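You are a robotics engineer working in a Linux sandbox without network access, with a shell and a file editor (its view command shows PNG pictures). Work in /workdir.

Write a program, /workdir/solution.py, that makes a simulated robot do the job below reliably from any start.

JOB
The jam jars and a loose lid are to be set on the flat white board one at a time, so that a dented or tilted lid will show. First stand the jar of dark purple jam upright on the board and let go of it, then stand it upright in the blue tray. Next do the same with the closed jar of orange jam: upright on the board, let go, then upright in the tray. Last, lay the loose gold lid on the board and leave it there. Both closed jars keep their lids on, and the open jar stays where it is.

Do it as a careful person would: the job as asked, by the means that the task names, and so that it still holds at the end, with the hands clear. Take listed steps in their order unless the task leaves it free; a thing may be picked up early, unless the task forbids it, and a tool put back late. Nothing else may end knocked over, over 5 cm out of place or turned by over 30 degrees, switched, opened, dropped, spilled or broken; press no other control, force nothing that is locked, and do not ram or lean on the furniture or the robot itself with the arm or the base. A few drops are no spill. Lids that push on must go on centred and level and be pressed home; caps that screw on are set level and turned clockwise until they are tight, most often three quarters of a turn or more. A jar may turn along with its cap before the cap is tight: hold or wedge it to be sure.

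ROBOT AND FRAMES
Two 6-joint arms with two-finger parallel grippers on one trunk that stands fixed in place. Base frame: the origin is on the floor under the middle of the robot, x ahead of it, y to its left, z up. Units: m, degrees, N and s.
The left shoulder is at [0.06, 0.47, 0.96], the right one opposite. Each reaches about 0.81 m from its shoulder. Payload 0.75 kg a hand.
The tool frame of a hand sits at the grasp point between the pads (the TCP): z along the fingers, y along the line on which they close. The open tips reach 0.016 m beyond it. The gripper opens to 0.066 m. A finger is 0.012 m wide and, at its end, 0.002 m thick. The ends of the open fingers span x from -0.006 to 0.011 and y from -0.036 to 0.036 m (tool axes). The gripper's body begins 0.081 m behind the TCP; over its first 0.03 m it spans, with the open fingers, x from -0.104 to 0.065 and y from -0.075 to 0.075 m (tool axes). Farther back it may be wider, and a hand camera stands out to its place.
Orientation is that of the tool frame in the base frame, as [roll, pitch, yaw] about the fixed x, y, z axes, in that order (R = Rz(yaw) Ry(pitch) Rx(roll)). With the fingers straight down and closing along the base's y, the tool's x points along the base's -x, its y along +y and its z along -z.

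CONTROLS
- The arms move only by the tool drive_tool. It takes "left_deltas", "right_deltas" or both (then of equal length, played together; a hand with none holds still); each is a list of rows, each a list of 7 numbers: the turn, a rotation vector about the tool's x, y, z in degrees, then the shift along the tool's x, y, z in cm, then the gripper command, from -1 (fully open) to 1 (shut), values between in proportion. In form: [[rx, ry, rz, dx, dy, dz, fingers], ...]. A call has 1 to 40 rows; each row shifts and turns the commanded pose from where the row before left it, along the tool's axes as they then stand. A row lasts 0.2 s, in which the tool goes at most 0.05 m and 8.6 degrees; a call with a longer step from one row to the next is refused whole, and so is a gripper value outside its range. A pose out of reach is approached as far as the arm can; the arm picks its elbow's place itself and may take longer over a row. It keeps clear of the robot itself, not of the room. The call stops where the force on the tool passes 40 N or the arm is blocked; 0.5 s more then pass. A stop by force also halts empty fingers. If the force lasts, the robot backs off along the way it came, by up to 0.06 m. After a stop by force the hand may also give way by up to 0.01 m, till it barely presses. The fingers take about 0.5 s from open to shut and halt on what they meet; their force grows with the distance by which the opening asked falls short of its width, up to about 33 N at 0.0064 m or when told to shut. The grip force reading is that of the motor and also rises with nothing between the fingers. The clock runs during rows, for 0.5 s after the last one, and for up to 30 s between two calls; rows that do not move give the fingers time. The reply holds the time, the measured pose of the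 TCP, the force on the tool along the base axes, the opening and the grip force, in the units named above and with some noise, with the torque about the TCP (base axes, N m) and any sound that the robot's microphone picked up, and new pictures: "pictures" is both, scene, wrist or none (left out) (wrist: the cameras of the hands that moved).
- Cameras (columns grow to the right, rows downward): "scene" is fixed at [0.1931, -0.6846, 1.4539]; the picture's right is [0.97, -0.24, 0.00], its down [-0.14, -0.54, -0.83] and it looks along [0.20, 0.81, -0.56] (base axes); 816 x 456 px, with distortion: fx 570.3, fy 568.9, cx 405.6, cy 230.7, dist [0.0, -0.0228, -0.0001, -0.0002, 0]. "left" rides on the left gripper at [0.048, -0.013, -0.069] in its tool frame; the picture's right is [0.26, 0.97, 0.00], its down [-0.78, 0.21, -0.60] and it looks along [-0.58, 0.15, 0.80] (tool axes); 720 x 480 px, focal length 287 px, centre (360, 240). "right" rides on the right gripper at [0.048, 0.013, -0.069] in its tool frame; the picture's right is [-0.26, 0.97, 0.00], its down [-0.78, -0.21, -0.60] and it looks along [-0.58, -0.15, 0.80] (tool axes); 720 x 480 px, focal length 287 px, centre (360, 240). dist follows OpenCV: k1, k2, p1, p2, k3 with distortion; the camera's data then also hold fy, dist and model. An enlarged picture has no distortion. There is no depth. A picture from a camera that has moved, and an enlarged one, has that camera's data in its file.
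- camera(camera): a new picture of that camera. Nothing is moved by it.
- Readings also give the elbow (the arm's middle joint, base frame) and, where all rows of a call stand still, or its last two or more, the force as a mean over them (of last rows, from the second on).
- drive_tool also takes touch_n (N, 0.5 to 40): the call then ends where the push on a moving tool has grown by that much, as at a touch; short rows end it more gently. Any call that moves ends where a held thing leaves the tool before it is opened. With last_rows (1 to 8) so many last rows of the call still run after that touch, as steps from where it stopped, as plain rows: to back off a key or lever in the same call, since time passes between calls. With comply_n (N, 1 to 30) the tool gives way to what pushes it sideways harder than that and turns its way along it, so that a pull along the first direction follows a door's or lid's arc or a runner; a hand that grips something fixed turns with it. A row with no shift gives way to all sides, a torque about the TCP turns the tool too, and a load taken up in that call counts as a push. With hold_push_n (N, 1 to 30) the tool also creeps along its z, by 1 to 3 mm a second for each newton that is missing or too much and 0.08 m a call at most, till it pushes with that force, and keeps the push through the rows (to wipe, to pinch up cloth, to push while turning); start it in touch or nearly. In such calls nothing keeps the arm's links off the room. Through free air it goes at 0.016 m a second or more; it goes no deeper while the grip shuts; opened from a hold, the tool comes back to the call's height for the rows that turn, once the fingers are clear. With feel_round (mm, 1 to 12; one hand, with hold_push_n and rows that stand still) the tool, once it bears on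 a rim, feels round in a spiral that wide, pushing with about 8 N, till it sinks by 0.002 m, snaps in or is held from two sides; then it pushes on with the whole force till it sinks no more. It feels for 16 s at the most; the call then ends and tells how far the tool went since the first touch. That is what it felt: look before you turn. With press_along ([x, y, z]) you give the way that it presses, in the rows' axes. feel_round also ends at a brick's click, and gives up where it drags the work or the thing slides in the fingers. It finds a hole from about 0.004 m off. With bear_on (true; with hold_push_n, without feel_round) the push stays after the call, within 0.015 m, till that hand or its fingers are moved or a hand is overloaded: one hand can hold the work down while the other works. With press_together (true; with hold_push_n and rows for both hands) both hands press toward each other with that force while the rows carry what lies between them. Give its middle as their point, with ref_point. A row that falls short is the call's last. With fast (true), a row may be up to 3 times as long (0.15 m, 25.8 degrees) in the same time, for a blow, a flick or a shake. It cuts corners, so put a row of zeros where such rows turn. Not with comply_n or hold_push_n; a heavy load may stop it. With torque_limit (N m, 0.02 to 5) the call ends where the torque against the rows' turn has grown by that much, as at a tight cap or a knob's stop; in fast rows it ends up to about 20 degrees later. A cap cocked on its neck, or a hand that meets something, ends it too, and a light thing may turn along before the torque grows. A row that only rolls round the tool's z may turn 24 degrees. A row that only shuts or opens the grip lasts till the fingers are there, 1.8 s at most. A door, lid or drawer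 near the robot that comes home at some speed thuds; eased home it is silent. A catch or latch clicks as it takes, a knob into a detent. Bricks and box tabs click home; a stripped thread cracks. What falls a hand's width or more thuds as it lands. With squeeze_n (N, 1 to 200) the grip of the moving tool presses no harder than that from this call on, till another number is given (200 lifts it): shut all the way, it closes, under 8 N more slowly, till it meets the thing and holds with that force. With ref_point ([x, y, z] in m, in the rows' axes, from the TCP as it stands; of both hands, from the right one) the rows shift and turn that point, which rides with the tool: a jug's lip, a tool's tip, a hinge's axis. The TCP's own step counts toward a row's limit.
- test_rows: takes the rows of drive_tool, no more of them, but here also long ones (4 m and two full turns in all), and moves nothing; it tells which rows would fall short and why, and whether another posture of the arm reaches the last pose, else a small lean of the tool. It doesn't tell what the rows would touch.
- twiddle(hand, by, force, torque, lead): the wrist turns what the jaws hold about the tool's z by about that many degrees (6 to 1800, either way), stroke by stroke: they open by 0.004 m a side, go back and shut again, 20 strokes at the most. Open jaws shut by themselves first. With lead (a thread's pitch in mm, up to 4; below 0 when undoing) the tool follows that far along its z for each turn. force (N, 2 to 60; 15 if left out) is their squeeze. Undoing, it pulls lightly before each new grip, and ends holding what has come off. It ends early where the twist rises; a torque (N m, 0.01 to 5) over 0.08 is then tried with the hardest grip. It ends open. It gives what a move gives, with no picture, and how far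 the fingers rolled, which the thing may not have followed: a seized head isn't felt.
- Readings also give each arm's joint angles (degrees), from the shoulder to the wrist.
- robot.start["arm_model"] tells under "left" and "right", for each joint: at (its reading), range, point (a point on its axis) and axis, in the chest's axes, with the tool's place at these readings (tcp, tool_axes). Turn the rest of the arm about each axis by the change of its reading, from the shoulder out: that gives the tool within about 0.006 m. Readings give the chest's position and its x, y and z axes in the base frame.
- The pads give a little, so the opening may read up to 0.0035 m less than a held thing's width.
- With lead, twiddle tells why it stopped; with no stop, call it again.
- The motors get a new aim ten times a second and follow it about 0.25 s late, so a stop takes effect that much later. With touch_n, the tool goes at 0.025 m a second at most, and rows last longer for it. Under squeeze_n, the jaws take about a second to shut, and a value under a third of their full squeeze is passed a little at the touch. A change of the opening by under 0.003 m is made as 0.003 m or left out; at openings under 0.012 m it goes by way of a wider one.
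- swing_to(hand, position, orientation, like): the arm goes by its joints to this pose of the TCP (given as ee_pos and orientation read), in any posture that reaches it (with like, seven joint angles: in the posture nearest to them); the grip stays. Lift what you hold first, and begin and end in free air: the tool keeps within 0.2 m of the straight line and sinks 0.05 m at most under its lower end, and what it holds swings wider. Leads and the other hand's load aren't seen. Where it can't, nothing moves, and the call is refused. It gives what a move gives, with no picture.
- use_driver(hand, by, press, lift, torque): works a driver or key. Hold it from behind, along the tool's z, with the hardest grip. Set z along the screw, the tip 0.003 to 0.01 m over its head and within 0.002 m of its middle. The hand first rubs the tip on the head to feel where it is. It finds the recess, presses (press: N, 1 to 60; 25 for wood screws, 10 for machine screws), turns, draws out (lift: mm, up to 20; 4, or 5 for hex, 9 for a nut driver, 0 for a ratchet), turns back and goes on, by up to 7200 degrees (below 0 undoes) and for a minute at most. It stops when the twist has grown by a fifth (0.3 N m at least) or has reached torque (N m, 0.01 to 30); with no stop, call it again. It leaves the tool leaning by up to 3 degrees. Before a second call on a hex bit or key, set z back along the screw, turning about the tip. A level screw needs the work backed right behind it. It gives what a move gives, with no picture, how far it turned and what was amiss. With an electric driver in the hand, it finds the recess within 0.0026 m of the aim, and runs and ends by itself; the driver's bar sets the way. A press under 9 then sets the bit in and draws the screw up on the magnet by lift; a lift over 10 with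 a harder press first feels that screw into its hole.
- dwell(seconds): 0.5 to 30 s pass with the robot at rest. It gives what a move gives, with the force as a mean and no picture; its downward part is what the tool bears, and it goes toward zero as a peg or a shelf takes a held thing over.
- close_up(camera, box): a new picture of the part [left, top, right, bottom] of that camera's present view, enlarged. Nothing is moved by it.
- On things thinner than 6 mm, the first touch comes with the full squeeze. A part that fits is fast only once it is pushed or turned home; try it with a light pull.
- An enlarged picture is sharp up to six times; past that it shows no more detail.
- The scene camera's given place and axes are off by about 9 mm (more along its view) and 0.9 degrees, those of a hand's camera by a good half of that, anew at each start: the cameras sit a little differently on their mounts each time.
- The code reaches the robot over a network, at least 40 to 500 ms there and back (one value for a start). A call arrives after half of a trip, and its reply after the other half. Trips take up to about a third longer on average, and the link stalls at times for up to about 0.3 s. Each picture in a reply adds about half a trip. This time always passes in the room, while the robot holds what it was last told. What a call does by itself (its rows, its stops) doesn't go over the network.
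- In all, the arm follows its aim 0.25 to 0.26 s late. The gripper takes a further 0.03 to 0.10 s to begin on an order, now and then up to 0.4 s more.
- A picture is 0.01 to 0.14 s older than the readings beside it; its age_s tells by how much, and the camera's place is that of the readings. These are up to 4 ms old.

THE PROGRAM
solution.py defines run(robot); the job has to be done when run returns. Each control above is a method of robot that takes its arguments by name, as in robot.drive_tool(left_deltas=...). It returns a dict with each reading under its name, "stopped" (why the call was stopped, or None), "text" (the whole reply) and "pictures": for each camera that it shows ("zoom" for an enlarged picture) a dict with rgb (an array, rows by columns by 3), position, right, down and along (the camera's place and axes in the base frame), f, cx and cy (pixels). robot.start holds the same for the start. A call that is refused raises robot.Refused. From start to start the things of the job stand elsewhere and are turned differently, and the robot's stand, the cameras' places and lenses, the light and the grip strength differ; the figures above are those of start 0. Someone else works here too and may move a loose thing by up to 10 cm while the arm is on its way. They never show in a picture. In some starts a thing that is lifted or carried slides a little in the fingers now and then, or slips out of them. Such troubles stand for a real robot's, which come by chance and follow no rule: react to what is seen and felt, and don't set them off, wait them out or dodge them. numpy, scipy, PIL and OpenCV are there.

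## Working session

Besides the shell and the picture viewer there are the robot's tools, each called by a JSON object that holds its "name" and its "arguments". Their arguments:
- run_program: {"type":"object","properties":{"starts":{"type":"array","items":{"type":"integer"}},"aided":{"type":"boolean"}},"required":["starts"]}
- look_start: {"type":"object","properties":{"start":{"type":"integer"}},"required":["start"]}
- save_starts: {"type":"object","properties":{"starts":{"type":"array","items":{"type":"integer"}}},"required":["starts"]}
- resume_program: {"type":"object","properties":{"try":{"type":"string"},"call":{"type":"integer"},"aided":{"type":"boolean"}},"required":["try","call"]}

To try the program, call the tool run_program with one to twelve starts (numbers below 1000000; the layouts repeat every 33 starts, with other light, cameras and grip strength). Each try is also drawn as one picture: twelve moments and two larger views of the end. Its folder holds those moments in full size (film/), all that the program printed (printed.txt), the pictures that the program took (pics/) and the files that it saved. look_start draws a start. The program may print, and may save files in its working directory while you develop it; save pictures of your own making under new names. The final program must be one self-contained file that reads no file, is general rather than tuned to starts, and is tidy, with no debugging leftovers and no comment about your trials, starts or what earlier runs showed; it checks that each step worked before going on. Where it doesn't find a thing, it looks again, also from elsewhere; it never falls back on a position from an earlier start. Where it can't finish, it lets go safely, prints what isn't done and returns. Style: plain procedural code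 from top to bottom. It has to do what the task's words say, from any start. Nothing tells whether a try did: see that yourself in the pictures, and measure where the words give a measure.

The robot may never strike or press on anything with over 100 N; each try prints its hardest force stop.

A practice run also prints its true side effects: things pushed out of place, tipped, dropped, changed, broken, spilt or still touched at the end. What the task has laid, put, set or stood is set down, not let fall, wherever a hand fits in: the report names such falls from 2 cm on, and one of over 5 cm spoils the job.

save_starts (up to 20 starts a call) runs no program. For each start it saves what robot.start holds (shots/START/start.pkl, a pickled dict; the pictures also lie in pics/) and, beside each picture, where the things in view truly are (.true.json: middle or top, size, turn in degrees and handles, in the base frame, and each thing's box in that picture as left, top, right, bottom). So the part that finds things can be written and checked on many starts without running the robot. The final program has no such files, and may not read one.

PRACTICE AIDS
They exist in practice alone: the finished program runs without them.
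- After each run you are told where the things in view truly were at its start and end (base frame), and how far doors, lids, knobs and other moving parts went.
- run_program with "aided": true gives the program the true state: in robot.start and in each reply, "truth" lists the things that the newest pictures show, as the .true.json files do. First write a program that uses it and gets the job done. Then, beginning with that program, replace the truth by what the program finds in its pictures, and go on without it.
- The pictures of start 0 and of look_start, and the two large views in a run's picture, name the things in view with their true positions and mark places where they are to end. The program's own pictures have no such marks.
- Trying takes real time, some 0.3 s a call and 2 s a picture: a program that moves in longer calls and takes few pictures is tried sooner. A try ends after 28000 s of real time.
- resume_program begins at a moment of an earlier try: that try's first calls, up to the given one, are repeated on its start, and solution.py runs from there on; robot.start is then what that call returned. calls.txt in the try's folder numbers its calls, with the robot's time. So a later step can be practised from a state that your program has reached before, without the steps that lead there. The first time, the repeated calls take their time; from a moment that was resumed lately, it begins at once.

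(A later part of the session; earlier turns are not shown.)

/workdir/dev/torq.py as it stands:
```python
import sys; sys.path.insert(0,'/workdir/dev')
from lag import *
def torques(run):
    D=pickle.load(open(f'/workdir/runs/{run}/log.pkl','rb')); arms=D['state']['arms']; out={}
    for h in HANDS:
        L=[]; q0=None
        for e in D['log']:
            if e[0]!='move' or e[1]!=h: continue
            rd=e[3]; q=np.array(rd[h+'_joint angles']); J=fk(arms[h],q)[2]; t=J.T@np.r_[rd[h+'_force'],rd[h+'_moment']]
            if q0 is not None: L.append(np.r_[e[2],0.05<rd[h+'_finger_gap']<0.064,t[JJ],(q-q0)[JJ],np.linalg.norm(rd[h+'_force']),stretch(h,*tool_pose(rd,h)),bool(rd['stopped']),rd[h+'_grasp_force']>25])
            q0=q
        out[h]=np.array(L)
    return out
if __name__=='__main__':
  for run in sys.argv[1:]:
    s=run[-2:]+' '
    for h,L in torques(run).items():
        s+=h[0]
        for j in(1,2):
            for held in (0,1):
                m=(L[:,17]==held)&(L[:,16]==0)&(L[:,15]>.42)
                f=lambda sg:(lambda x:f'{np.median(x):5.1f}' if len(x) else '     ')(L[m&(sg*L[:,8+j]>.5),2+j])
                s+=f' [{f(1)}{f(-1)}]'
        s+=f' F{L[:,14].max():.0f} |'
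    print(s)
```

```bash
cd /workdir && python3 - <<'EOF'
import sys; sys.path.insert(0,'/workdir/dev')
from torq import *
L=torques('008_start35')['right']
for r in L[(L[:,0]>=305)&(L[:,0]<=351)]:
    if np.abs(r[8:14]).max()>0.2: print(int(r[0]),int(r[1]),'tau',r[2:8].round(1),'dq',r[8:14].round(1),'F',round(r[14]),round(r[15],3),int(r[16]))
print()
L=torques('008_start13')['left']
for r in L[(L[:,0]>=110)&(L[:,0]<=200)]:
    if np.abs(r[8:14]).max()>0.5: print(int(r[0]),int(r[1]),'tau',r[2:8].round(1),'dq',r[8:14].round(1),'F',round(r[14]),round(r[15],3),int(r[16]))
EOF
```

```text
307 0 tau [ 0.3  3.7  1.9 -0.1  0.2  0.1] dq [-0.1  0.   0.  -1.9 -0.2  1.8] F 6 0.496 0
308 0 tau [ 0.8  1.6  2.  -0.3  0.2 -0.1] dq [-0.1  0.  -0.2  1.2  0.2 -1.2] F 5 0.497 0
311 0 tau [ 0.6 -2.4  2.  -0.1  1.1  0.1] dq [ 0.4  2.7 -4.  -5.  -0.2  5.1] F 18 0.509 0
312 0 tau [-0.4 -1.6 -1.4  0.2  0.1  0.1] dq [ 0.1  0.1 -0.1  0.5 -0.1 -0.6] F 3 0.509 0
315 0 tau [-0.4  0.1 -1.6  0.1 -0.7 -0.1] dq [-0.1  0.   0.5  0.   0.2  0.1] F 8 0.507 0
316 0 tau [-1.   1.2 -1.7  0.1 -0.7 -0.1] dq [-0.1  0.   0.2  0.8  0.  -0.5] F 12 0.507 0
319 0 tau [ 0.9  1.7  1.9 -0.3  0.4 -0.1] dq [ 0.   0.  -0.2 -0.9 -0.2  1. ] F 5 0.507 0
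320 0 tau [-0.2  3.2  3.2 -0.3  0.1  0. ] dq [ 0.   0.  -0.5 -0.6  0.1  0.2] F 7 0.509 0
323 0 tau [-1.   4.  -1.  -0.  -1.3 -0.1] dq [ 0.   0.   0.4  1.4  0.  -1.1] F 19 0.508 0
324 0 tau [-1.4  3.8 -0.8 -0.1 -1.2 -0.1] dq [ 0.   0.   0.1  0.4  0.  -0.2] F 17 0.508 0
326 1 tau [-0.7 -0.2 -2.9  0.2 -0.7 -0.1] dq [ 0.  -0.2  0.1 -0.4  0.   0.4] F 13 0.507 0
329 1 tau [-0.6 10.5  6.2 -0.6  0.5  0.1] dq [ -0.1  -0.3  -2.7 -18.3   2.4  18.4] F 16 0.514 0
330 1 tau [-2.  15.8  5.6 -0.8 -0.7 -0.1] dq [ 0.2 -0.1 -1.2 -1.9  0.   2.4] F 33 0.518 0
331 1 tau [0.7 0.5 0.5 0.1 0.1 0.1] dq [ 0.   0.   0.   1.5  0.  -1.4] F 2 0.517 1
332 1 tau [-1.9  8.4  0.2 -0.1 -1.4  0.1] dq [-0.1  0.   0.7 -1.6  0.1  1.3] F 29 0.516 0
333 1 tau [ 0.1 -0.5 -0.4 -0.1 -0.2 -0.1] dq [ 0.  -0.1  0.2  1.9 -0.3 -2. ] F 1 0.515 1
334 1 tau [-1.1  7.3  2.7 -0.5 -0.1 -0.1] dq [-0.1 -0.1 -0.2 -1.6  0.8  1.9] F 15 0.516 0
335 1 tau [-0.6  7.4  2.1 -0.4 -0.2 -0.2] dq [ 0.   0.  -0.1  0.7 -0.2 -0.6] F 18 0.516 0
337 1 tau [-1.5  9.2  1.1 -0.2 -1.2 -0.1] dq [  0.   -0.1   1.9  11.9  -1.8 -13. ] F 28 0.511 0
338 1 tau [-1.3  8.6  0.8 -0.3 -1.  -0.1] dq [ 0.   0.   0.3  0.9 -0.3 -0.5] F 27 0.51 0
340 1 tau [-1.8 10.7  4.3 -0.4 -0.4  0.1] dq [ 0.  -0.1  0.  -1.9 -0.7  1.8] F 21 0.51 0
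343 1 tau [-0.5  4.8  3.  -0.3 -0.1  0.1] dq [ 0.1 -0.1  0.   4.1  0.5 -3.9] F 7 0.51 0
344 1 tau [-0.   3.1  1.6 -0.1  0.2  0.1] dq [-0.1  0.   0.  -0.3  0.4  0.1] F 5 0.51 0
345 1 tau [ 1.5  1.   3.9 -0.3  1.6  0.1] dq [ 0.   0.   0.  -2.8 -0.5  2.8] F 16 0.51 0
346 1 tau [ 1.5 -0.2  1.6 -0.2  0.7 -0.1] dq [ 0.   0.2  0.   2.7 -0.3 -2.6] F 9 0.51 0
347 1 tau [ 0.5 -0.3  1.9 -0.1  0.5  0.1] dq [ 0.   0.4  0.  -0.4  0.2  0.5] F 10 0.51 0
348 1 tau [-0.2  0.6  1.3 -0.1  0.1  0.1] dq [ 0.1  0.3  0.1  0.8  0.  -0.9] F 5 0.51 0
349 1 tau [ 0.7  0.8 -0.3 -0.1 -0.2 -0.1] dq [-0.1  0.4  0.2  2.8  0.1 -3.2] F 4 0.509 0
350 1 tau [-0.4 -1.8 -1.9  0.1 -0.  -0.1] dq [ 0.   0.   0.4  2.3 -0.2 -1.8] F 4 0.508 0
351 1 tau [-0.4 -1.6 -1.   0.2  0.1  0.1] dq [ 0.1  0.  -0.1 -0.5 -0.2  0.4] F 3 0.508 0

110 1 tau [ 1.1  1.2  4.6  0.2  2.2 -0.1] dq [ 0.   0.1 -0.6  0.   1.9  0.2] F 14 0.419 0
112 0 tau [-0.   4.   3.5  0.   0.8  0. ] dq [-0.1 -0.6 -3.8  0.1  6.1 -0.2] F 9 0.434 0
113 0 tau [-0.7  0.5 -3.5 -0.2 -2.2 -0. ] dq [ 0.  -1.3  0.  -0.4 -1.   0.6] F 14 0.434 0
114 0 tau [-0.5 -0.6 -5.  -0.1 -3.2  0. ] dq [  0.2 -10.3   9.1   0.3   1.5  -0.3] F 15 0.399 0
120 0 tau [-0.1  3.6  3.2  0.   0.6  0. ] dq [ 0.  -1.2 -4.1 -0.1  5.5  0.1] F 9 0.415 0
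121 0 tau [ 0.  -0.4 -4.9 -0.1 -2.7 -0.1] dq [ 0.1 -4.5  9.5  0.4 -9.8 -0.7] F 15 0.377 0
122 0 tau [ 0.6 -0.2 -3.9  0.2 -2.1 -0. ] dq [ 0.  -0.4  0.8  0.  -0.8  0. ] F 13 0.374 0
124 0 tau [-0.2  0.8  5.4 -0.   3.1  0. ] dq [-0.5 10.1 -2.5  0.2 -7.1 -0.3] F 16 0.384 0
125 0 tau [-0.4 -1.1 -3.4 -0.2 -1.7 -0.1] dq [ 0.5  0.1  0.3 -0.8 -0.5  0.6] F 9 0.383 0
131 0 tau [ 0.6  0.9  5.   0.   2.9 -0.1] dq [-0.5  3.9 -2.4  0.8 -1.6 -0.9] F 14 0.392 0
134 0 tau [-0.4  0.7  1.9  0.   0.9  0.1] dq [ 0.3  0.   0.  -0.3  0.   0.6] F 5 0.393 0
137 0 tau [ 0.7  1.   4.9  0.   2.6 -0.1] dq [ 0.   2.2 -2.2  0.   0.  -0.1] F 15 0.402 0
140 1 tau [ 0.6 -0.4  3.5  0.   1.9 -0. ] dq [ 0.   0.  -0.1  0.3  0.  -0.7] F 14 0.402 0
143 1 tau [-0.2  7.4  5.9  0.1  1.3  0.1] dq [ 0.  -0.9 -4.7 -0.9  7.3  1.5] F 16 0.42 0
144 1 tau [ 0.3  6.2  4.1  0.   0.9 -0. ] dq [ 0.1 -1.6 -0.2  0.4 -0.1 -1. ] F 13 0.421 0
149 1 tau [ 0.   4.1  8.1 -0.1  3.6  0. ] dq [-4.6 -0.1 -0.7  1.   0.3 -0.7] F 20 0.424 0
150 1 tau [-0.   3.   6.5  0.   3.4  0. ] dq [ 0.   0.9 -0.1 -0.7  0.   0.6] F 15 0.424 0
155 1 tau [ 0.   3.7  7.8 -0.   3.5  0. ] dq [-4.3  1.6 -1.9  0.5  0.5 -0.5] F 20 0.432 0
160 1 tau [ 0.1  3.7  8.  -0.1  4.1 -0. ] dq [-4.   1.4 -1.8 -0.3  0.3  0.2] F 20 0.438 0
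165 1 tau [-0.4  3.9  8.  -0.1  3.7  0.1] dq [-3.8  2.4 -3.2  0.   0.4  0. ] F 20 0.45 0
170 1 tau [0.  4.1 8.3 0.  4.  0.1] dq [-3.6  2.5 -3.8  0.4  1.7 -0.2] F 22 0.464 0
175 1 tau [-0.3  4.3  8.6 -0.   4.2  0.1] dq [-3.6  3.1 -4.2 -0.3  1.3 -0.2] F 23 0.478 0
180 1 tau [0.4 5.  8.6 0.1 4.3 0. ] dq [-3.4  3.3 -5.   0.3  1.4 -0.2] F 23 0.494 0
185 1 tau [-0.1  5.3  9.2 -0.1  4.7 -0. ] dq [-2.8  4.2 -6.4 -0.4  2.2  0.6] F 26 0.513 0
190 1 tau [ 0.8 -0.5 -1.3  0.1 -0.5 -0. ] dq [-0.1  0.4  1.   0.  -1.6  0. ] F 5 0.51 0
191 1 tau [-0.3 -1.2 -1.9  0.  -0.8  0.1] dq [ 0.   0.6  0.9 -0.1 -0.9  0. ] F 5 0.507 0
192 1 tau [-0.6 -1.3 -1.8 -0.2 -0.6 -0. ] dq [ 0.   0.5  1.1  0.  -1.7  0. ] F 5 0.504 0
193 1 tau [ 0.1 -0.9 -1.2 -0.1 -0.3 -0.1] dq [ 0.   0.1  2.   0.7 -2.8 -1. ] F 4 0.498 0
194 1 tau [0.1 0.5 0.9 0.1 0.4 0.1] dq [ 0.   0.4  0.  -0.4  0.   0.6] F 3 0.498 0
197 1 tau [-0.3 -3.  -4.1 -0.  -1.6 -0. ] dq [ 0.   0.   0.3 -0.1 -0.9  0. ] F 11 0.495 0
```

```bash
cd /workdir; ls; wc -l dev/*.py solution.py; ls runs
```

```text
__pycache__
b.txt
build.sh
dev
l.txt
lay.py
m.png
m0.png
m1.png
m_b.png
m_l.png
m_t.png
pics
runs
shots
solution.py
start0
t.txt
   753 dev/act.py
    27 dev/e1.py
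    44 dev/e2.py
    26 dev/e3.py
    25 dev/evalnear.py
    47 dev/evalv.py
    35 dev/explib.py
    70 dev/fing.py
    56 dev/harness.py
    30 dev/lag.py
    22 dev/lg.py
    78 dev/mock.py
     9 dev/mont.py
    53 dev/ov.py
    31 dev/plans.py
    12 dev/rep.py
    24 dev/replay.py
    19 dev/selfc.py
    23 dev/t.py
    25 dev/torq.py
    43 dev/truepose.py
   447 dev/vision.py
   403 dev/vision_v1.py
  1256 solution.py
  3558 total
002_start0
003_start1
003_start2
003_start3
003_start4
003_start5
003_start7
004_start1
005_start0
005_start1
005_start2
006_start0
006_start2
006_start5
007_start11
007_start12
007_start2
007_start3
007_start4
007_start6
007_start7
007_start9
008_start10
008_start13
008_start14
008_start15
008_start16
008_start18
008_start35
008_start5
008_start8
008_start9
```

```bash
cd /workdir; cat dev/vision.py
```

```text
import cv2
import numpy as np
from scipy.ndimage import map_coordinates, maximum_filter1d
from scipy.optimize import least_squares
from scipy.spatial.distance import cdist
from scipy.spatial.transform import Rotation

COUNTER_Z = 0.839
LID_RADIUS, LID_HEIGHT = 0.0305, 0.014
JAR_RADIUS, JAR_LID_Z = 0.036, 0.100
BOARD_SIZE = np.array([0.144, 0.083, 0.016])
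TRAY_SIZE = np.array([0.200, 0.260, 0.040])
FINGER_TIP = np.array([[13.8, 45.4, -8.8], [9.1, 33.4, 16.2], [-1.0, 33.1, 15.6], [-9.9, 35.5, -9.4]]) / 1000
OPEN_GAP = 0.066
NEAR = 0.135
UP = np.array([0.0, 0.0, 1.0])


def turn(vector):
    return Rotation.from_rotvec(vector).as_matrix()


def tool_pose(reading, hand):
    axes = Rotation.from_euler("xyz", reading[hand + "_orientation"], degrees=True).as_matrix()
    return np.array(reading[hand + "_ee_pos"], float), axes


def make_view(picture, reading, hand, mount):
    rgb = picture["rgb"].astype(np.float32)
    sample = rgb[: rgb.shape[0] // 2 : 3, ::3].reshape(-1, 3)
    pale = sample[(sample.max(1) < 250) & (sample.min(1) > 0.5 * sample.max(1))]
    if len(pale) < 50:
        pale = sample
    white = np.median(pale[pale.sum(1) >= np.percentile(pale.sum(1), 60)], axis=0) + 1
    tcp, tool = tool_pose(reading, hand)
    u, _, vt = np.linalg.svd(np.array([picture["right"], picture["down"], picture["along"]], float))
    return {"colour": rgb / white, "position": np.array(picture["position"]) + tool @ mount, "axes": u @ vt,
            "f": picture["f"], "centre": np.array([picture["cx"], picture["cy"]]),
            "tcp": tcp, "tool": tool, "gap": reading[hand + "_finger_gap"]}


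def project(view, points):
    local = (points - view["position"]) @ view["axes"].T
    return view["f"] * local[..., :2] / np.maximum(local[..., 2:], 0.005) + view["centre"]


def rays(view, pixels):
    flat = (np.asarray(pixels, float) - view["centre"]) / view["f"]
    return np.concatenate([flat, np.ones(flat.shape[:-1] + (1,))], axis=-1) @ view["axes"]


def on_level(view, pixels, z):
    direction = rays(view, pixels)
    return view["position"] + direction * (z - view["position"][2]) / np.minimum(direction[..., 2:], -0.02)


def sample(image, pixels):
    return map_coordinates(image, [pixels[..., 1] - 0.5, pixels[..., 0] - 0.5], order=1, mode="nearest")


def finger_outlines(view):
    """Pixels of both fingertips' outlines: along one edge, across the end and back along the other edge."""
    tip = FINGER_TIP + [0, (view["gap"] - OPEN_GAP) / 2, 0]
    return [project(view, view["tcp"] + (tip * [1, side, 1]) @ view["tool"].T) for side in (-1, 1)]


def free_pixels(view, margin=4):
    """Where the picture shows the room, and not the fingers or its own border."""
    free = np.zeros(view["colour"].shape[:2], np.uint8)
    free[2:-2, 2:-2] = 1
    for a2, a, b, b2 in finger_outlines(view):
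        outline = np.int32([a + 12 * (a2 - a), a, b, b + 12 * (b2 - b)])
        cv2.fillPoly(free, [outline], 0)
        cv2.polylines(free, [outline], True, 0, 2 * margin)
    return free


def hue_saturation_value(view, blur=0.9):
    smooth = cv2.GaussianBlur(view["colour"], (0, 0), blur)
    r, g, b = smooth[..., 0], smooth[..., 1], smooth[..., 2]
    value = smooth.max(2)
    return np.degrees(np.arctan2(np.sqrt(3) * (g - b), 2 * r - g - b)), (value - smooth.min(2)) / (value + 0.04), value


def colour_masks(view):
    hue, saturation, value = hue_saturation_value(view)
    free = free_pixels(view, 1) > 0
    masks = {"gold": (hue > 33) & (hue < 62) & (saturation > 0.33),
             "orange": (hue > 5) & (hue <= 33) & (saturation > 0.42),
             "blue": (hue > -160) & (hue < -125) & (saturation > 0.35),
             "purple": (hue > -125) & (hue < -20) & (saturation > 0.12) & (value < 0.6)}
    return {name: (mask & free).astype(np.uint8) for name, mask in masks.items()}


def goldness(view, near):
    """How much each pixel looks like a gold lid, from 0 to 1. The top of a near lid may mirror grey, and is filled in."""
    hue, saturation, _ = hue_saturation_value(view, 1.5 if near else 0.9)
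    gold = np.interp(hue, (29, 37, 60, 75), (0, 1, 1, 0)) * np.interp(saturation, (0.14, 0.42), (0, 1))
    return cv2.morphologyEx(gold, cv2.MORPH_CLOSE, np.ones((25, 1))) if near else gold


def edge_samples(corners, counts):
    """Points along a polyline, and their unit normals that point away from its middle."""
    points, normals = [], []
    for a, b, count in zip(corners[:-1], corners[1:], counts):
        normal = np.array([b[1] - a[1], a[0] - b[0]]) / (np.linalg.norm(b - a) + 1e-9)
        normal *= np.sign(normal @ ((a + b) / 2 - corners.mean(0)))
        points.append(a + np.linspace(0.12, 0.88, count)[:, None] * (b - a))
        normals.append(np.tile(normal, (count, 1)))
    return np.concatenate(points), np.concatenate(normals)


def calibrate_mount(views):
    """Shift of a camera on its mount (tool axes), from where its own fingertips show; and the share of them seen."""
    view = views[0]
    bright = np.max([v["colour"].mean(2) for v in views], axis=0)
    bright = cv2.GaussianBlur(bright, (0, 0), 1.0)

    def outline(shift):
        shifted = dict(view, position=view["position"] + view["tool"] @ shift)
        parts = [edge_samples(corners, (12, 12, 12)) for corners in finger_outlines(shifted)]
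        return np.concatenate([p[0] for p in parts]), np.concatenate([p[1] for p in parts])

    grid = np.mgrid[-48:49:2, -48:49:2].reshape(2, -1).T[:, None]
    logarithm = np.log(cv2.GaussianBlur(bright, (0, 0), 1.5) + 0.05)
    best = (-np.inf, None, None)
    for depth in np.arange(-0.014, 0.0141, 0.002):
        shift = depth * view["tool"].T @ view["axes"][2]
        points, normals = outline(shift)
        step = sample(logarithm, points + grid + 3 * normals) - sample(logarithm, points + grid - 3 * normals)
        score = np.clip(step, -0.5, 0.8).mean(1)
        if score.max() > best[0]:
            best = (score.max(), shift, points + grid[score.argmax()])
    shift = least_squares(lambda s: (outline(s)[0] - best[2]).ravel(), best[1], x_scale=1e-3).x
    for reach in (5, 3, 2):
        points, normals = outline(shift)
        offsets = np.arange(-reach, reach + 0.1, 0.25)
        line = points[:, None] + offsets[:, None] * normals[:, None]
        rise = sample(bright, line + normals[:, None] / 2) - sample(bright, line - normals[:, None] / 2)
        weight = np.maximum(rise - 0.6 * rise.max(1, keepdims=True), 0) + 1e-9
        found = points + normals * ((weight @ offsets) / weight.sum(1))[:, None]
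        clear = rise.max(1) > 0.02
        fit = least_squares(lambda s: np.r_[clear * np.sum((outline(s)[0] - found) * normals, 1), s], shift,
                            x_scale=1e-3, loss="cauchy", f_scale=0.7)
        shift = fit.x
    return shift, np.mean(clear & (np.abs(fit.fun[:-3]) < 2.0))


def ring(radius, z, count=40):
    angle = np.arange(count) * 2 * np.pi / count
    return np.stack([radius * np.cos(angle), radius * np.sin(angle), np.full(count, z)], 1)


def rectangle(size, z, radius=0.0):
    """Corners of a level rectangle about the origin, in order round it; with a radius they are rounded."""
    signs = np.array([[1, 1], [-1, 1], [-1, -1], [1, -1]])
    corners = signs * (np.asarray(size[:2]) / 2 - radius)
    if radius:
        corners = (corners[:, None] + ring(radius, 0, 12)[:, :2]).reshape(-1, 2)
    return np.c_[corners, np.full(len(corners), z)]


LID_SHAPE = np.r_[ring(0.0294, -0.007), ring(0.0294, 0.0063), ring(0.0287, 0.007)]
TRAY_SHAPE = np.r_[rectangle(TRAY_SIZE, TRAY_SIZE[2], 0.012), rectangle(TRAY_SIZE - 0.008, 0.0, 0.012)]


def beyond_outline(pixels, shape_pixels):
    """How far pixels lie outside the convex outline of a projected shape (below 0: inside)."""
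    hull = shape_pixels[cv2.convexHull(shape_pixels.astype(np.float32), returnPoints=False)[:, 0]]
    side = np.roll(hull, -1, 0) - hull
    normal = np.c_[side[:, 1], -side[:, 0]] / (np.linalg.norm(side, axis=1, keepdims=True) + 1e-9)
    return (pixels @ normal.T - np.sum(normal * hull, 1)).max(1)


def blob_outlines(view, mask, least_area, trim=3):
    """For each patch of a mask: its area and those points of its border that no finger hides."""
    mask = cv2.morphologyEx(mask, cv2.MORPH_OPEN, cv2.getStructuringElement(cv2.MORPH_ELLIPSE, (trim, trim)))
    free = free_pixels(view)
    for contour in cv2.findContours(mask, cv2.RETR_EXTERNAL, cv2.CHAIN_APPROX_NONE)[0]:
        border = contour[:, 0]
        border = border[free[border[:, 1], border[:, 0]] > 0]
        if cv2.contourArea(contour) >= least_area and len(border) >= 20:
            yield contour[:, 0] + 0.5, border[:: 1 + len(border) // 150] + 0.5


def lid_guesses(view, golds, free):
    """Range, pixel and place, best first, of level lids that would cover a gold patch with little gold round it."""
    circle = ring(0.0294, 0, 16)
    found = []
    for distance in 0.055 * 1.1 ** np.arange(29):
        gold, stride = golds[distance < NEAR], max(2, int(view["f"] * LID_RADIUS / distance / 7))
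        pixels = np.argwhere((gold * free)[::stride, ::stride] > 0.5)[:, ::-1] * stride + 0.5
        sight = rays(view, pixels)
        centres = view["position"] + distance * sight / np.linalg.norm(sight, axis=1, keepdims=True)
        likely = (np.abs(centres[:, 2] - COUNTER_Z - 0.1) < 0.15) & (centres[:, 0] > 0.15)
        pixels, centres, sight = pixels[likely, None], centres[likely], sight[likely]
        rim = centres[:, None] + circle + np.sign(sight @ circle.T)[..., None] * UP * LID_HEIGHT / 2
        spokes = project(view, rim) - pixels
        inner, outer = (pixels + share * spokes for share in (0.8, 1.2))
        shown = sample(free, inner) * sample(free, outer)
        contrast = (sample(gold, inner) + sample(gold, pixels + 0.4 * spokes)) / 2 - sample(gold, outer)
        score = np.mean(shown * contrast + 0.35 * (1 - shown), axis=1)
        found.append(np.c_[score + 0.3 * (distance < NEAR), np.full(len(score), distance), pixels[:, 0], centres][score > 0.5])
    found = np.concatenate(found)
    return found[np.argsort(-found[:, 0]), 1:]


def fit_lid(view, gold, free, centre):
    """Fits a lid's outline to the edge of the gold: its middle, its axis, and how much of the outline is borne out."""
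    def shape(x):
        return project(view, LID_SHAPE @ turn([x[3], x[4], 0]).T + x[:3])

    x = np.r_[centre, 0, 0]
    for reach in (0.1, 0.05, 0.025):
        hull = cv2.convexHull(shape(x).astype(np.float32))[:, 0]
        hull, size = np.r_[hull, hull[:1]], np.ptp(hull, axis=0).max()
        length = np.r_[0, np.cumsum(np.linalg.norm(np.diff(hull, axis=0), axis=1))]
        points = np.stack([np.interp(np.arange(72) / 72 * length[-1], length, hull[:, k]) for k in (0, 1)], 1)
        tangent = np.roll(points, -1, 0) - np.roll(points, 1, 0)
        normals = tangent[:, ::-1] * [1, -1] / (np.linalg.norm(tangent, axis=1, keepdims=True) + 1e-9)
        offsets = np.linspace(-1, 1, 41) * max(reach * size, 2.5)
        lines = points[:, None] + offsets[:, None] * normals[:, None]
        step = sum(sample(gold, lines - width * normals[:, None]) - sample(gold, lines + width * normals[:, None])
                   for width in (0.7, 1.5, 1.5 + size / 60)) / 3
        best = (step - 0.15 * np.linspace(-1, 1, 41) ** 2).argmax(1)
        border = lines[np.arange(72), best]
        between_fingers = abs((x[:3] - view["tcp"]) @ view["tool"][:, 1]) < 0.007
        shown = (sample(free, points) * sample(free, border) > 0.5) | between_fingers
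        used = shown & (step[np.arange(72), best] > 0.25)
        if used.sum() < 20:
            return None
        fit = least_squares(lambda x: np.r_[beyond_outline(border[used], shape(x)) + 0.5, x[3:] / 0.05], x, max_nfev=15,
                            x_scale=[1e-3] * 3 + [0.03] * 2, loss="cauchy", f_scale=0.5 + reach * size / 8)
        x = fit.x
    good = np.sum(np.abs(fit.fun[:-2]) < 1.3 + size / 100)
    return {"centre": x[:3], "axis": turn([x[3], x[4], 0]) @ UP, "fit": good / shown.sum(), "seen": good / 72}


def filled(view, points):
    mask = np.zeros(view["colour"].shape[:2], np.uint8)
    hull = cv2.convexHull(np.clip(project(view, points), -3000, 3000).astype(np.float32))
    cv2.fillConvexPoly(mask, np.int32(hull), 1)
    return (mask & free_pixels(view)) > 0


def jam_colour(view, masks, lid_centre):
    """Which jam shows in the jar under a lid, if any."""
    body = np.r_[ring(JAR_RADIUS - 0.003, -JAR_LID_Z + 0.005), ring(JAR_RADIUS - 0.003, -0.02)] + lid_centre
    region = filled(view, body) & ~filled(view, LID_SHAPE * 1.08 + lid_centre)
    if region.sum() < 60:
        return None
    orange, purple = masks["orange"][region].mean(), masks["purple"][region].mean()
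    if orange > 0.15 and orange > 2 * purple:
        return "orange"
    return "purple" if purple > 0.06 and purple > 2 * orange else None


def find_lids(view):
    """All gold lids in a view; 'kind' is purple or orange for a lid on a jar, loose for a low one, else None."""
    golds = {near: goldness(view, near) for near in (False, True)}
    free, masks, lids = free_pixels(view, 3).astype(np.float32), colour_masks(view), []
    guesses = lid_guesses(view, golds, free)
    for _ in range(10):
        if not len(guesses):
            break
        near, centre = guesses[0, 0] < NEAR, guesses[0, 3:]
        lid = fit_lid(view, golds[near], free, centre)
        if lid and lid["fit"] > 0.68 and lid["seen"] > 0.45 and -0.04 < lid["centre"][2] - COUNTER_Z < 0.25:
            lid["kind"] = "loose" if lid["centre"][2] < COUNTER_Z + 0.055 else jam_colour(view, masks, lid["centre"])
            lids.append(lid)
            centre, alike = lid["centre"], True
        else:
            alike = ((guesses[:, 0] < NEAR) == near) & (np.abs(np.log(guesses[:, 0] / guesses[0, 0])) < 0.25)
        covered = beyond_outline(guesses[:, 1:3], project(view, LID_SHAPE + centre)) < 1
        guesses = guesses[1:][~(covered & alike)[1:]]
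    return lids


def placed(shape, pose):
    """Points of a shape that stands on the counter at (x, y, heading), raised by pose[3] and tipped by pose[4:]."""
    tip = turn([pose[4], pose[5], 0]) if len(pose) > 3 else np.eye(3)
    rise = pose[3] if len(pose) > 3 else 0
    return shape @ (tip @ turn(UP * pose[2])).T + [pose[0], pose[1], COUNTER_Z + rise]


def find_tray(view, slack):
    """Pose of the blue tray; slack says how far (m) the counter may lie off where the view expects it."""
    patches = list(blob_outlines(view, colour_masks(view)["blue"], 400))
    patches = [(c, b) for c, b in patches if 0.25 < on_level(view, c.mean(0), COUNTER_Z + 0.02)[0] < 1.0
               and abs(on_level(view, c.mean(0), COUNTER_Z + 0.02)[1]) < 0.6]
    if not patches:
        return None
    contour, border = (np.concatenate(part) for part in zip(*patches))
    border = border[beyond_outline(border, contour) > -2.5]
    if len(border) < 30:
        return None
    floor = on_level(view, contour, COUNTER_Z + 0.02)[:, :2]
    middle, _, angle = cv2.minAreaRect(floor.astype(np.float32))

    def misfit(pose):
        outside = beyond_outline(border, project(view, placed(TRAY_SHAPE, pose))) + 0.5
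        return np.r_[np.where(outside > 0, 2 * outside, outside), np.array(pose[3:]) * [3, 0.8, 0.8] / slack]

    fits = []
    for heading in np.radians(angle + np.array([0, 90])):
        pose = np.r_[middle, heading, 0, 0, 0]
        for softness in (8, 1):
            fit = least_squares(misfit, pose, x_scale=[1e-3, 1e-3, 0.01, 1e-3, 0.01, 0.01], loss="cauchy",
                                f_scale=softness, max_nfev=25)
            pose = fit.x
        fits.append(fit)
    fit = min(fits, key=lambda f: f.cost)
    good = np.abs(fit.fun[:-3]) < 2.5
    inward = (on_level(view, border[good], COUNTER_Z + 0.02) - [*fit.x[:2], 0]) @ turn(UP * fit.x[2])
    sides = [np.sum((sign * inward[:, k] > TRAY_SIZE[k] / 2 - 0.035) & (np.abs(inward[:, 1 - k]) < TRAY_SIZE[1 - k] / 2 - 0.03))
             for k in (0, 1) for sign in (-1, 1)]
    if good.mean() < 0.65 or sorted(sides)[1] < 4:
        return None
    return {"pose": fit.x, "points": placed(rectangle(TRAY_SIZE, TRAY_SIZE[2]), fit.x), "whole": min(sides) >= 4}


def shade_and_cover(view):
    """Log brightness, where the view shows pale surfaces, and the picture's grain."""
    shade = np.log(view["colour"] + 0.03).mean(2)
    masks = colour_masks(view)
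    dark = cv2.GaussianBlur(view["colour"].max(2), (0, 0), 1) < 0.3
    things = (dark | (masks["gold"] + masks["orange"] + masks["blue"] > 0)).astype(np.uint8)
    things = cv2.dilate(cv2.morphologyEx(things, cv2.MORPH_OPEN, np.ones((13, 13), np.uint8)), np.ones((5, 5), np.uint8))
    pale = free_pixels(view) * (1 - things)
    detail = cv2.GaussianBlur(shade, (0, 0), 1) - cv2.GaussianBlur(shade, (0, 0), 2.5)
    return shade, pale.astype(np.float32), np.percentile(np.abs(detail[pale > 0]), 50) if pale.any() else 1.0


def board_candidates(view, shade, pale, grain, middle, half_width):
    """Poses at which a top view of the counter best shows the four edges of the board round a plain inside."""
    cell = 0.0015
    size = int(2 * (half_width + 0.09) / cell)
    half = np.round(BOARD_SIZE[:2] / 2 / cell).astype(int)
    taps = np.arange(-8, 9)
    kernel = sum(sign * taps * np.exp(-taps ** 2 / (2 * s * s)) / s ** 3 for sign, s in ((1, 1.0), (-1, 2.5))) * 0.9
    intrinsic = np.array([[view["f"], 0, view["centre"][0] - 0.5], [0, view["f"], view["centre"][1] - 0.5], [0, 0, 1]])
    found = []
    for heading in np.radians(np.arange(0, 180, 3)):
        axes = turn(UP * heading)
        origin = np.r_[middle, COUNTER_Z + BOARD_SIZE[2]] - (axes[:, 0] + axes[:, 1]) * cell * size / 2
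        to_picture = intrinsic @ view["axes"] @ np.c_[axes[:, :2] * cell, origin - view["position"]]
        top, shown = (cv2.warpPerspective(image, to_picture, (size, size), flags=cv2.WARP_INVERSE_MAP | cv2.INTER_LINEAR)
                      for image in (shade, pale))
        shown = cv2.erode(shown, np.ones((5, 5), np.uint8))
        sides, clutter = [], 0
        for k in (0, 1):
            order = slice(None, None, 1 - 2 * k)
            step = cv2.sepFilter2D(top, -1, *(kernel, np.ones(13) / 13)[order]) ** 2
            edge = step / (step + (1.2 * grain + 0.002) ** 2)
            clutter = clutter + cv2.blur(edge * shown + 0.35 * (1 - shown), tuple(int(n) for n in 2 * half - 14))
            line = cv2.blur(edge * shown + 0.4 * (1 - shown), (1, int(2 * half[1 - k] - 10))[order])
            line = cv2.dilate(line, np.ones((1, 5)[order], np.uint8))
            sides += [np.roll(line, sign * half[k], 1 - k) for sign in (-1, 1)]
        score = np.mean(sides, 0) + 0.5 * np.min(sides, 0) - 0.8 * clutter
        score = score[60:-60, 60:-60]
        row, column = np.unravel_index(score.argmax(), score.shape)
        found.append((score.max(), *(origin + axes @ [column + 60, row + 60, 0] * cell)[:2], heading))
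    chosen = []
    for _, x, y, heading in sorted(found, reverse=True):
        if all(np.hypot(x - c[0], y - c[1]) > 0.012 or abs(np.sin(heading - c[2])) > 0.2 for c in chosen):
            chosen.append(np.array([x, y, heading, 0, 0, 0]))
    return chosen[:3]


def fit_board(view, shade, pale, grain, pose, slack):
    """Fits the board's top face to the first edges met on the way out from its inside; gives each side's support."""
    along = np.linspace(0.06, 0.94, 60).reshape(5, 12, 1)

    def edges(x, z):
        corners = placed(rectangle(BOARD_SIZE, z), x)
        return project(view, corners[:, None, None] + along * (np.roll(corners, -1, 0) - corners)[:, None, None])

    for reach in (0.010, 0.005, 0.004):
        points = edges(pose, BOARD_SIZE[2])
        side = points[:, -1, -1] - points[:, 0, 0]
        normals = np.c_[side[:, 1], -side[:, 0]] / np.linalg.norm(side, axis=1, keepdims=True)
        normals *= np.sign(np.sum(normals * (points.mean((1, 2)) - points.mean((0, 1, 2))), 1, keepdims=True))
        span = max(3.0, reach * view["f"] / np.linalg.norm(view["position"] - [*pose[:2], COUNTER_Z]))
        offsets = np.arange(-span - 4, span + 4.1, 0.5)
        lines = points[:, :, :, None] + offsets[:, None] * normals[:, None, None, None]
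        profile = sample(cv2.GaussianBlur(shade, (0, 0), 0.7), lines).mean(2)
        step = np.abs((profile[..., 10:-6] - profile[..., 6:-10]) - (profile[..., 16:] - profile[..., :-16]) / 4)
        shown = sample(pale, lines[:, :, :, 4 : len(offsets) // 2 + 2]).min((2, 3)) > 0.5
        peak = step >= maximum_filter1d(step, 7, axis=2)
        peak &= (step > 2.2 * grain + 0.003) & (step > 0.12 * step.max(2, keepdims=True))
        peak[..., [0, -1]] = False
        used = peak.any(2) & shown
        found = points.mean(2) + offsets[8:-8][peak.argmax(2)][..., None] * normals[:, None]

        def misfit(x):
            top, bottom = (np.sum((found - edges(x, z).mean(2)) * normals[:, None], 2) for z in (BOARD_SIZE[2], 0))
            at_bottom = (bottom < top) & (np.abs(bottom) + 1 < np.abs(top))
            return np.r_[(np.where(at_bottom, np.hypot(bottom, 0.7), top) * used).ravel(), x[3:] * [0.7, 0.2, 0.2] / slack]

        fit = least_squares(misfit, pose, x_scale=[1e-3, 1e-3, 0.01, 1e-3, 0.01, 0.01], loss="cauchy", f_scale=0.7, max_nfev=25)
        pose = fit.x
    good = (used & (np.abs(fit.fun[:20].reshape(4, 5)) < 1.2)).sum(1)
    face = filled(view, placed(rectangle(BOARD_SIZE - 0.008, BOARD_SIZE[2]), pose))
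    face = (cv2.erode(face.astype(np.uint8), np.ones((7, 7), np.uint8)) * pale) > 0
    if face.sum() < 700 or abs(pose[3]) > 0.03 or np.abs(pose[4:]).max() > 0.14:
        return None
    detail = cv2.GaussianBlur(shade, (0, 0), 1) - cv2.GaussianBlur(shade, (0, 0), 2.5)
    marked = np.mean(np.abs(detail[face]) > 5 * grain + 0.006)
    if good.sum() < 11 or good.sum() < 0.7 * shown.sum() or np.sort(good)[1] < 2 or marked > 0.04:
        return None
    return {"pose": pose, "points": placed(rectangle(BOARD_SIZE, BOARD_SIZE[2]), pose), "whole": good.min() >= 2,
            "score": good.sum() - 0.5 * shown.sum() - 30 * marked, "good": good, "shown": (shown.sum(1), marked)}


def find_board(view, slack, middle=(0.42, 0.05), half_width=0.25):
    """Pose of the white board, looked for round a place."""
    images = shade_and_cover(view)
    fits = [fit_board(view, *images, pose, slack) for pose in board_candidates(view, *images, middle, half_width)]
    return max((fit for fit in fits if fit), key=lambda fit: fit["score"], default=None)


def find_open_jar(view, closed_jars):
    """Middle of the mouth of a jar of orange jam that is none of the closed ones."""
    mask = colour_masks(view)["orange"] * (view["colour"][..., 0] > 2.2 * view["colour"][..., 2])
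    for centre in closed_jars:
        mask[filled(view, np.r_[ring(0.046, -JAR_LID_Z), ring(0.046, 0.007)] + centre)] = 0
    mask = cv2.morphologyEx(cv2.morphologyEx(mask, cv2.MORPH_OPEN, np.ones((3, 3))), cv2.MORPH_CLOSE, np.ones((11, 11)))
    jam = np.r_[ring(0.033, 0.003), ring(0.033, 0.072), ring(0.026, 0.086)]
    best = None
    for contour, _ in blob_outlines(view, mask, 300):
        corners = cv2.convexHull(contour.astype(np.float32))[:, 0]

        def misfit(place):
            outside = beyond_outline(corners, project(view, placed(jam, [*place, 0])))
            return np.where(outside > 0, outside, 0.3 * outside)

        place = least_squares(misfit, on_level(view, contour.mean(0), COUNTER_Z + 0.045)[:2], x_scale=1e-3, max_nfev=20).x
        region = filled(view, placed(jam, [*place, 0]))
        whole = cv2.contourArea(cv2.convexHull(project(view, placed(jam, [*place, 0])).astype(np.float32)))
        share = mask[region].sum() / whole
        if in_work_area(place) and share > 0.4 and cv2.contourArea(corners) < 1.25 * whole and (not best or share > best[0]):
            best = (share, np.r_[place, COUNTER_Z + JAR_LID_Z])


def in_work_area(place):
    return 0.2 < place[0] < 0.85 and abs(place[1]) < 0.5
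```

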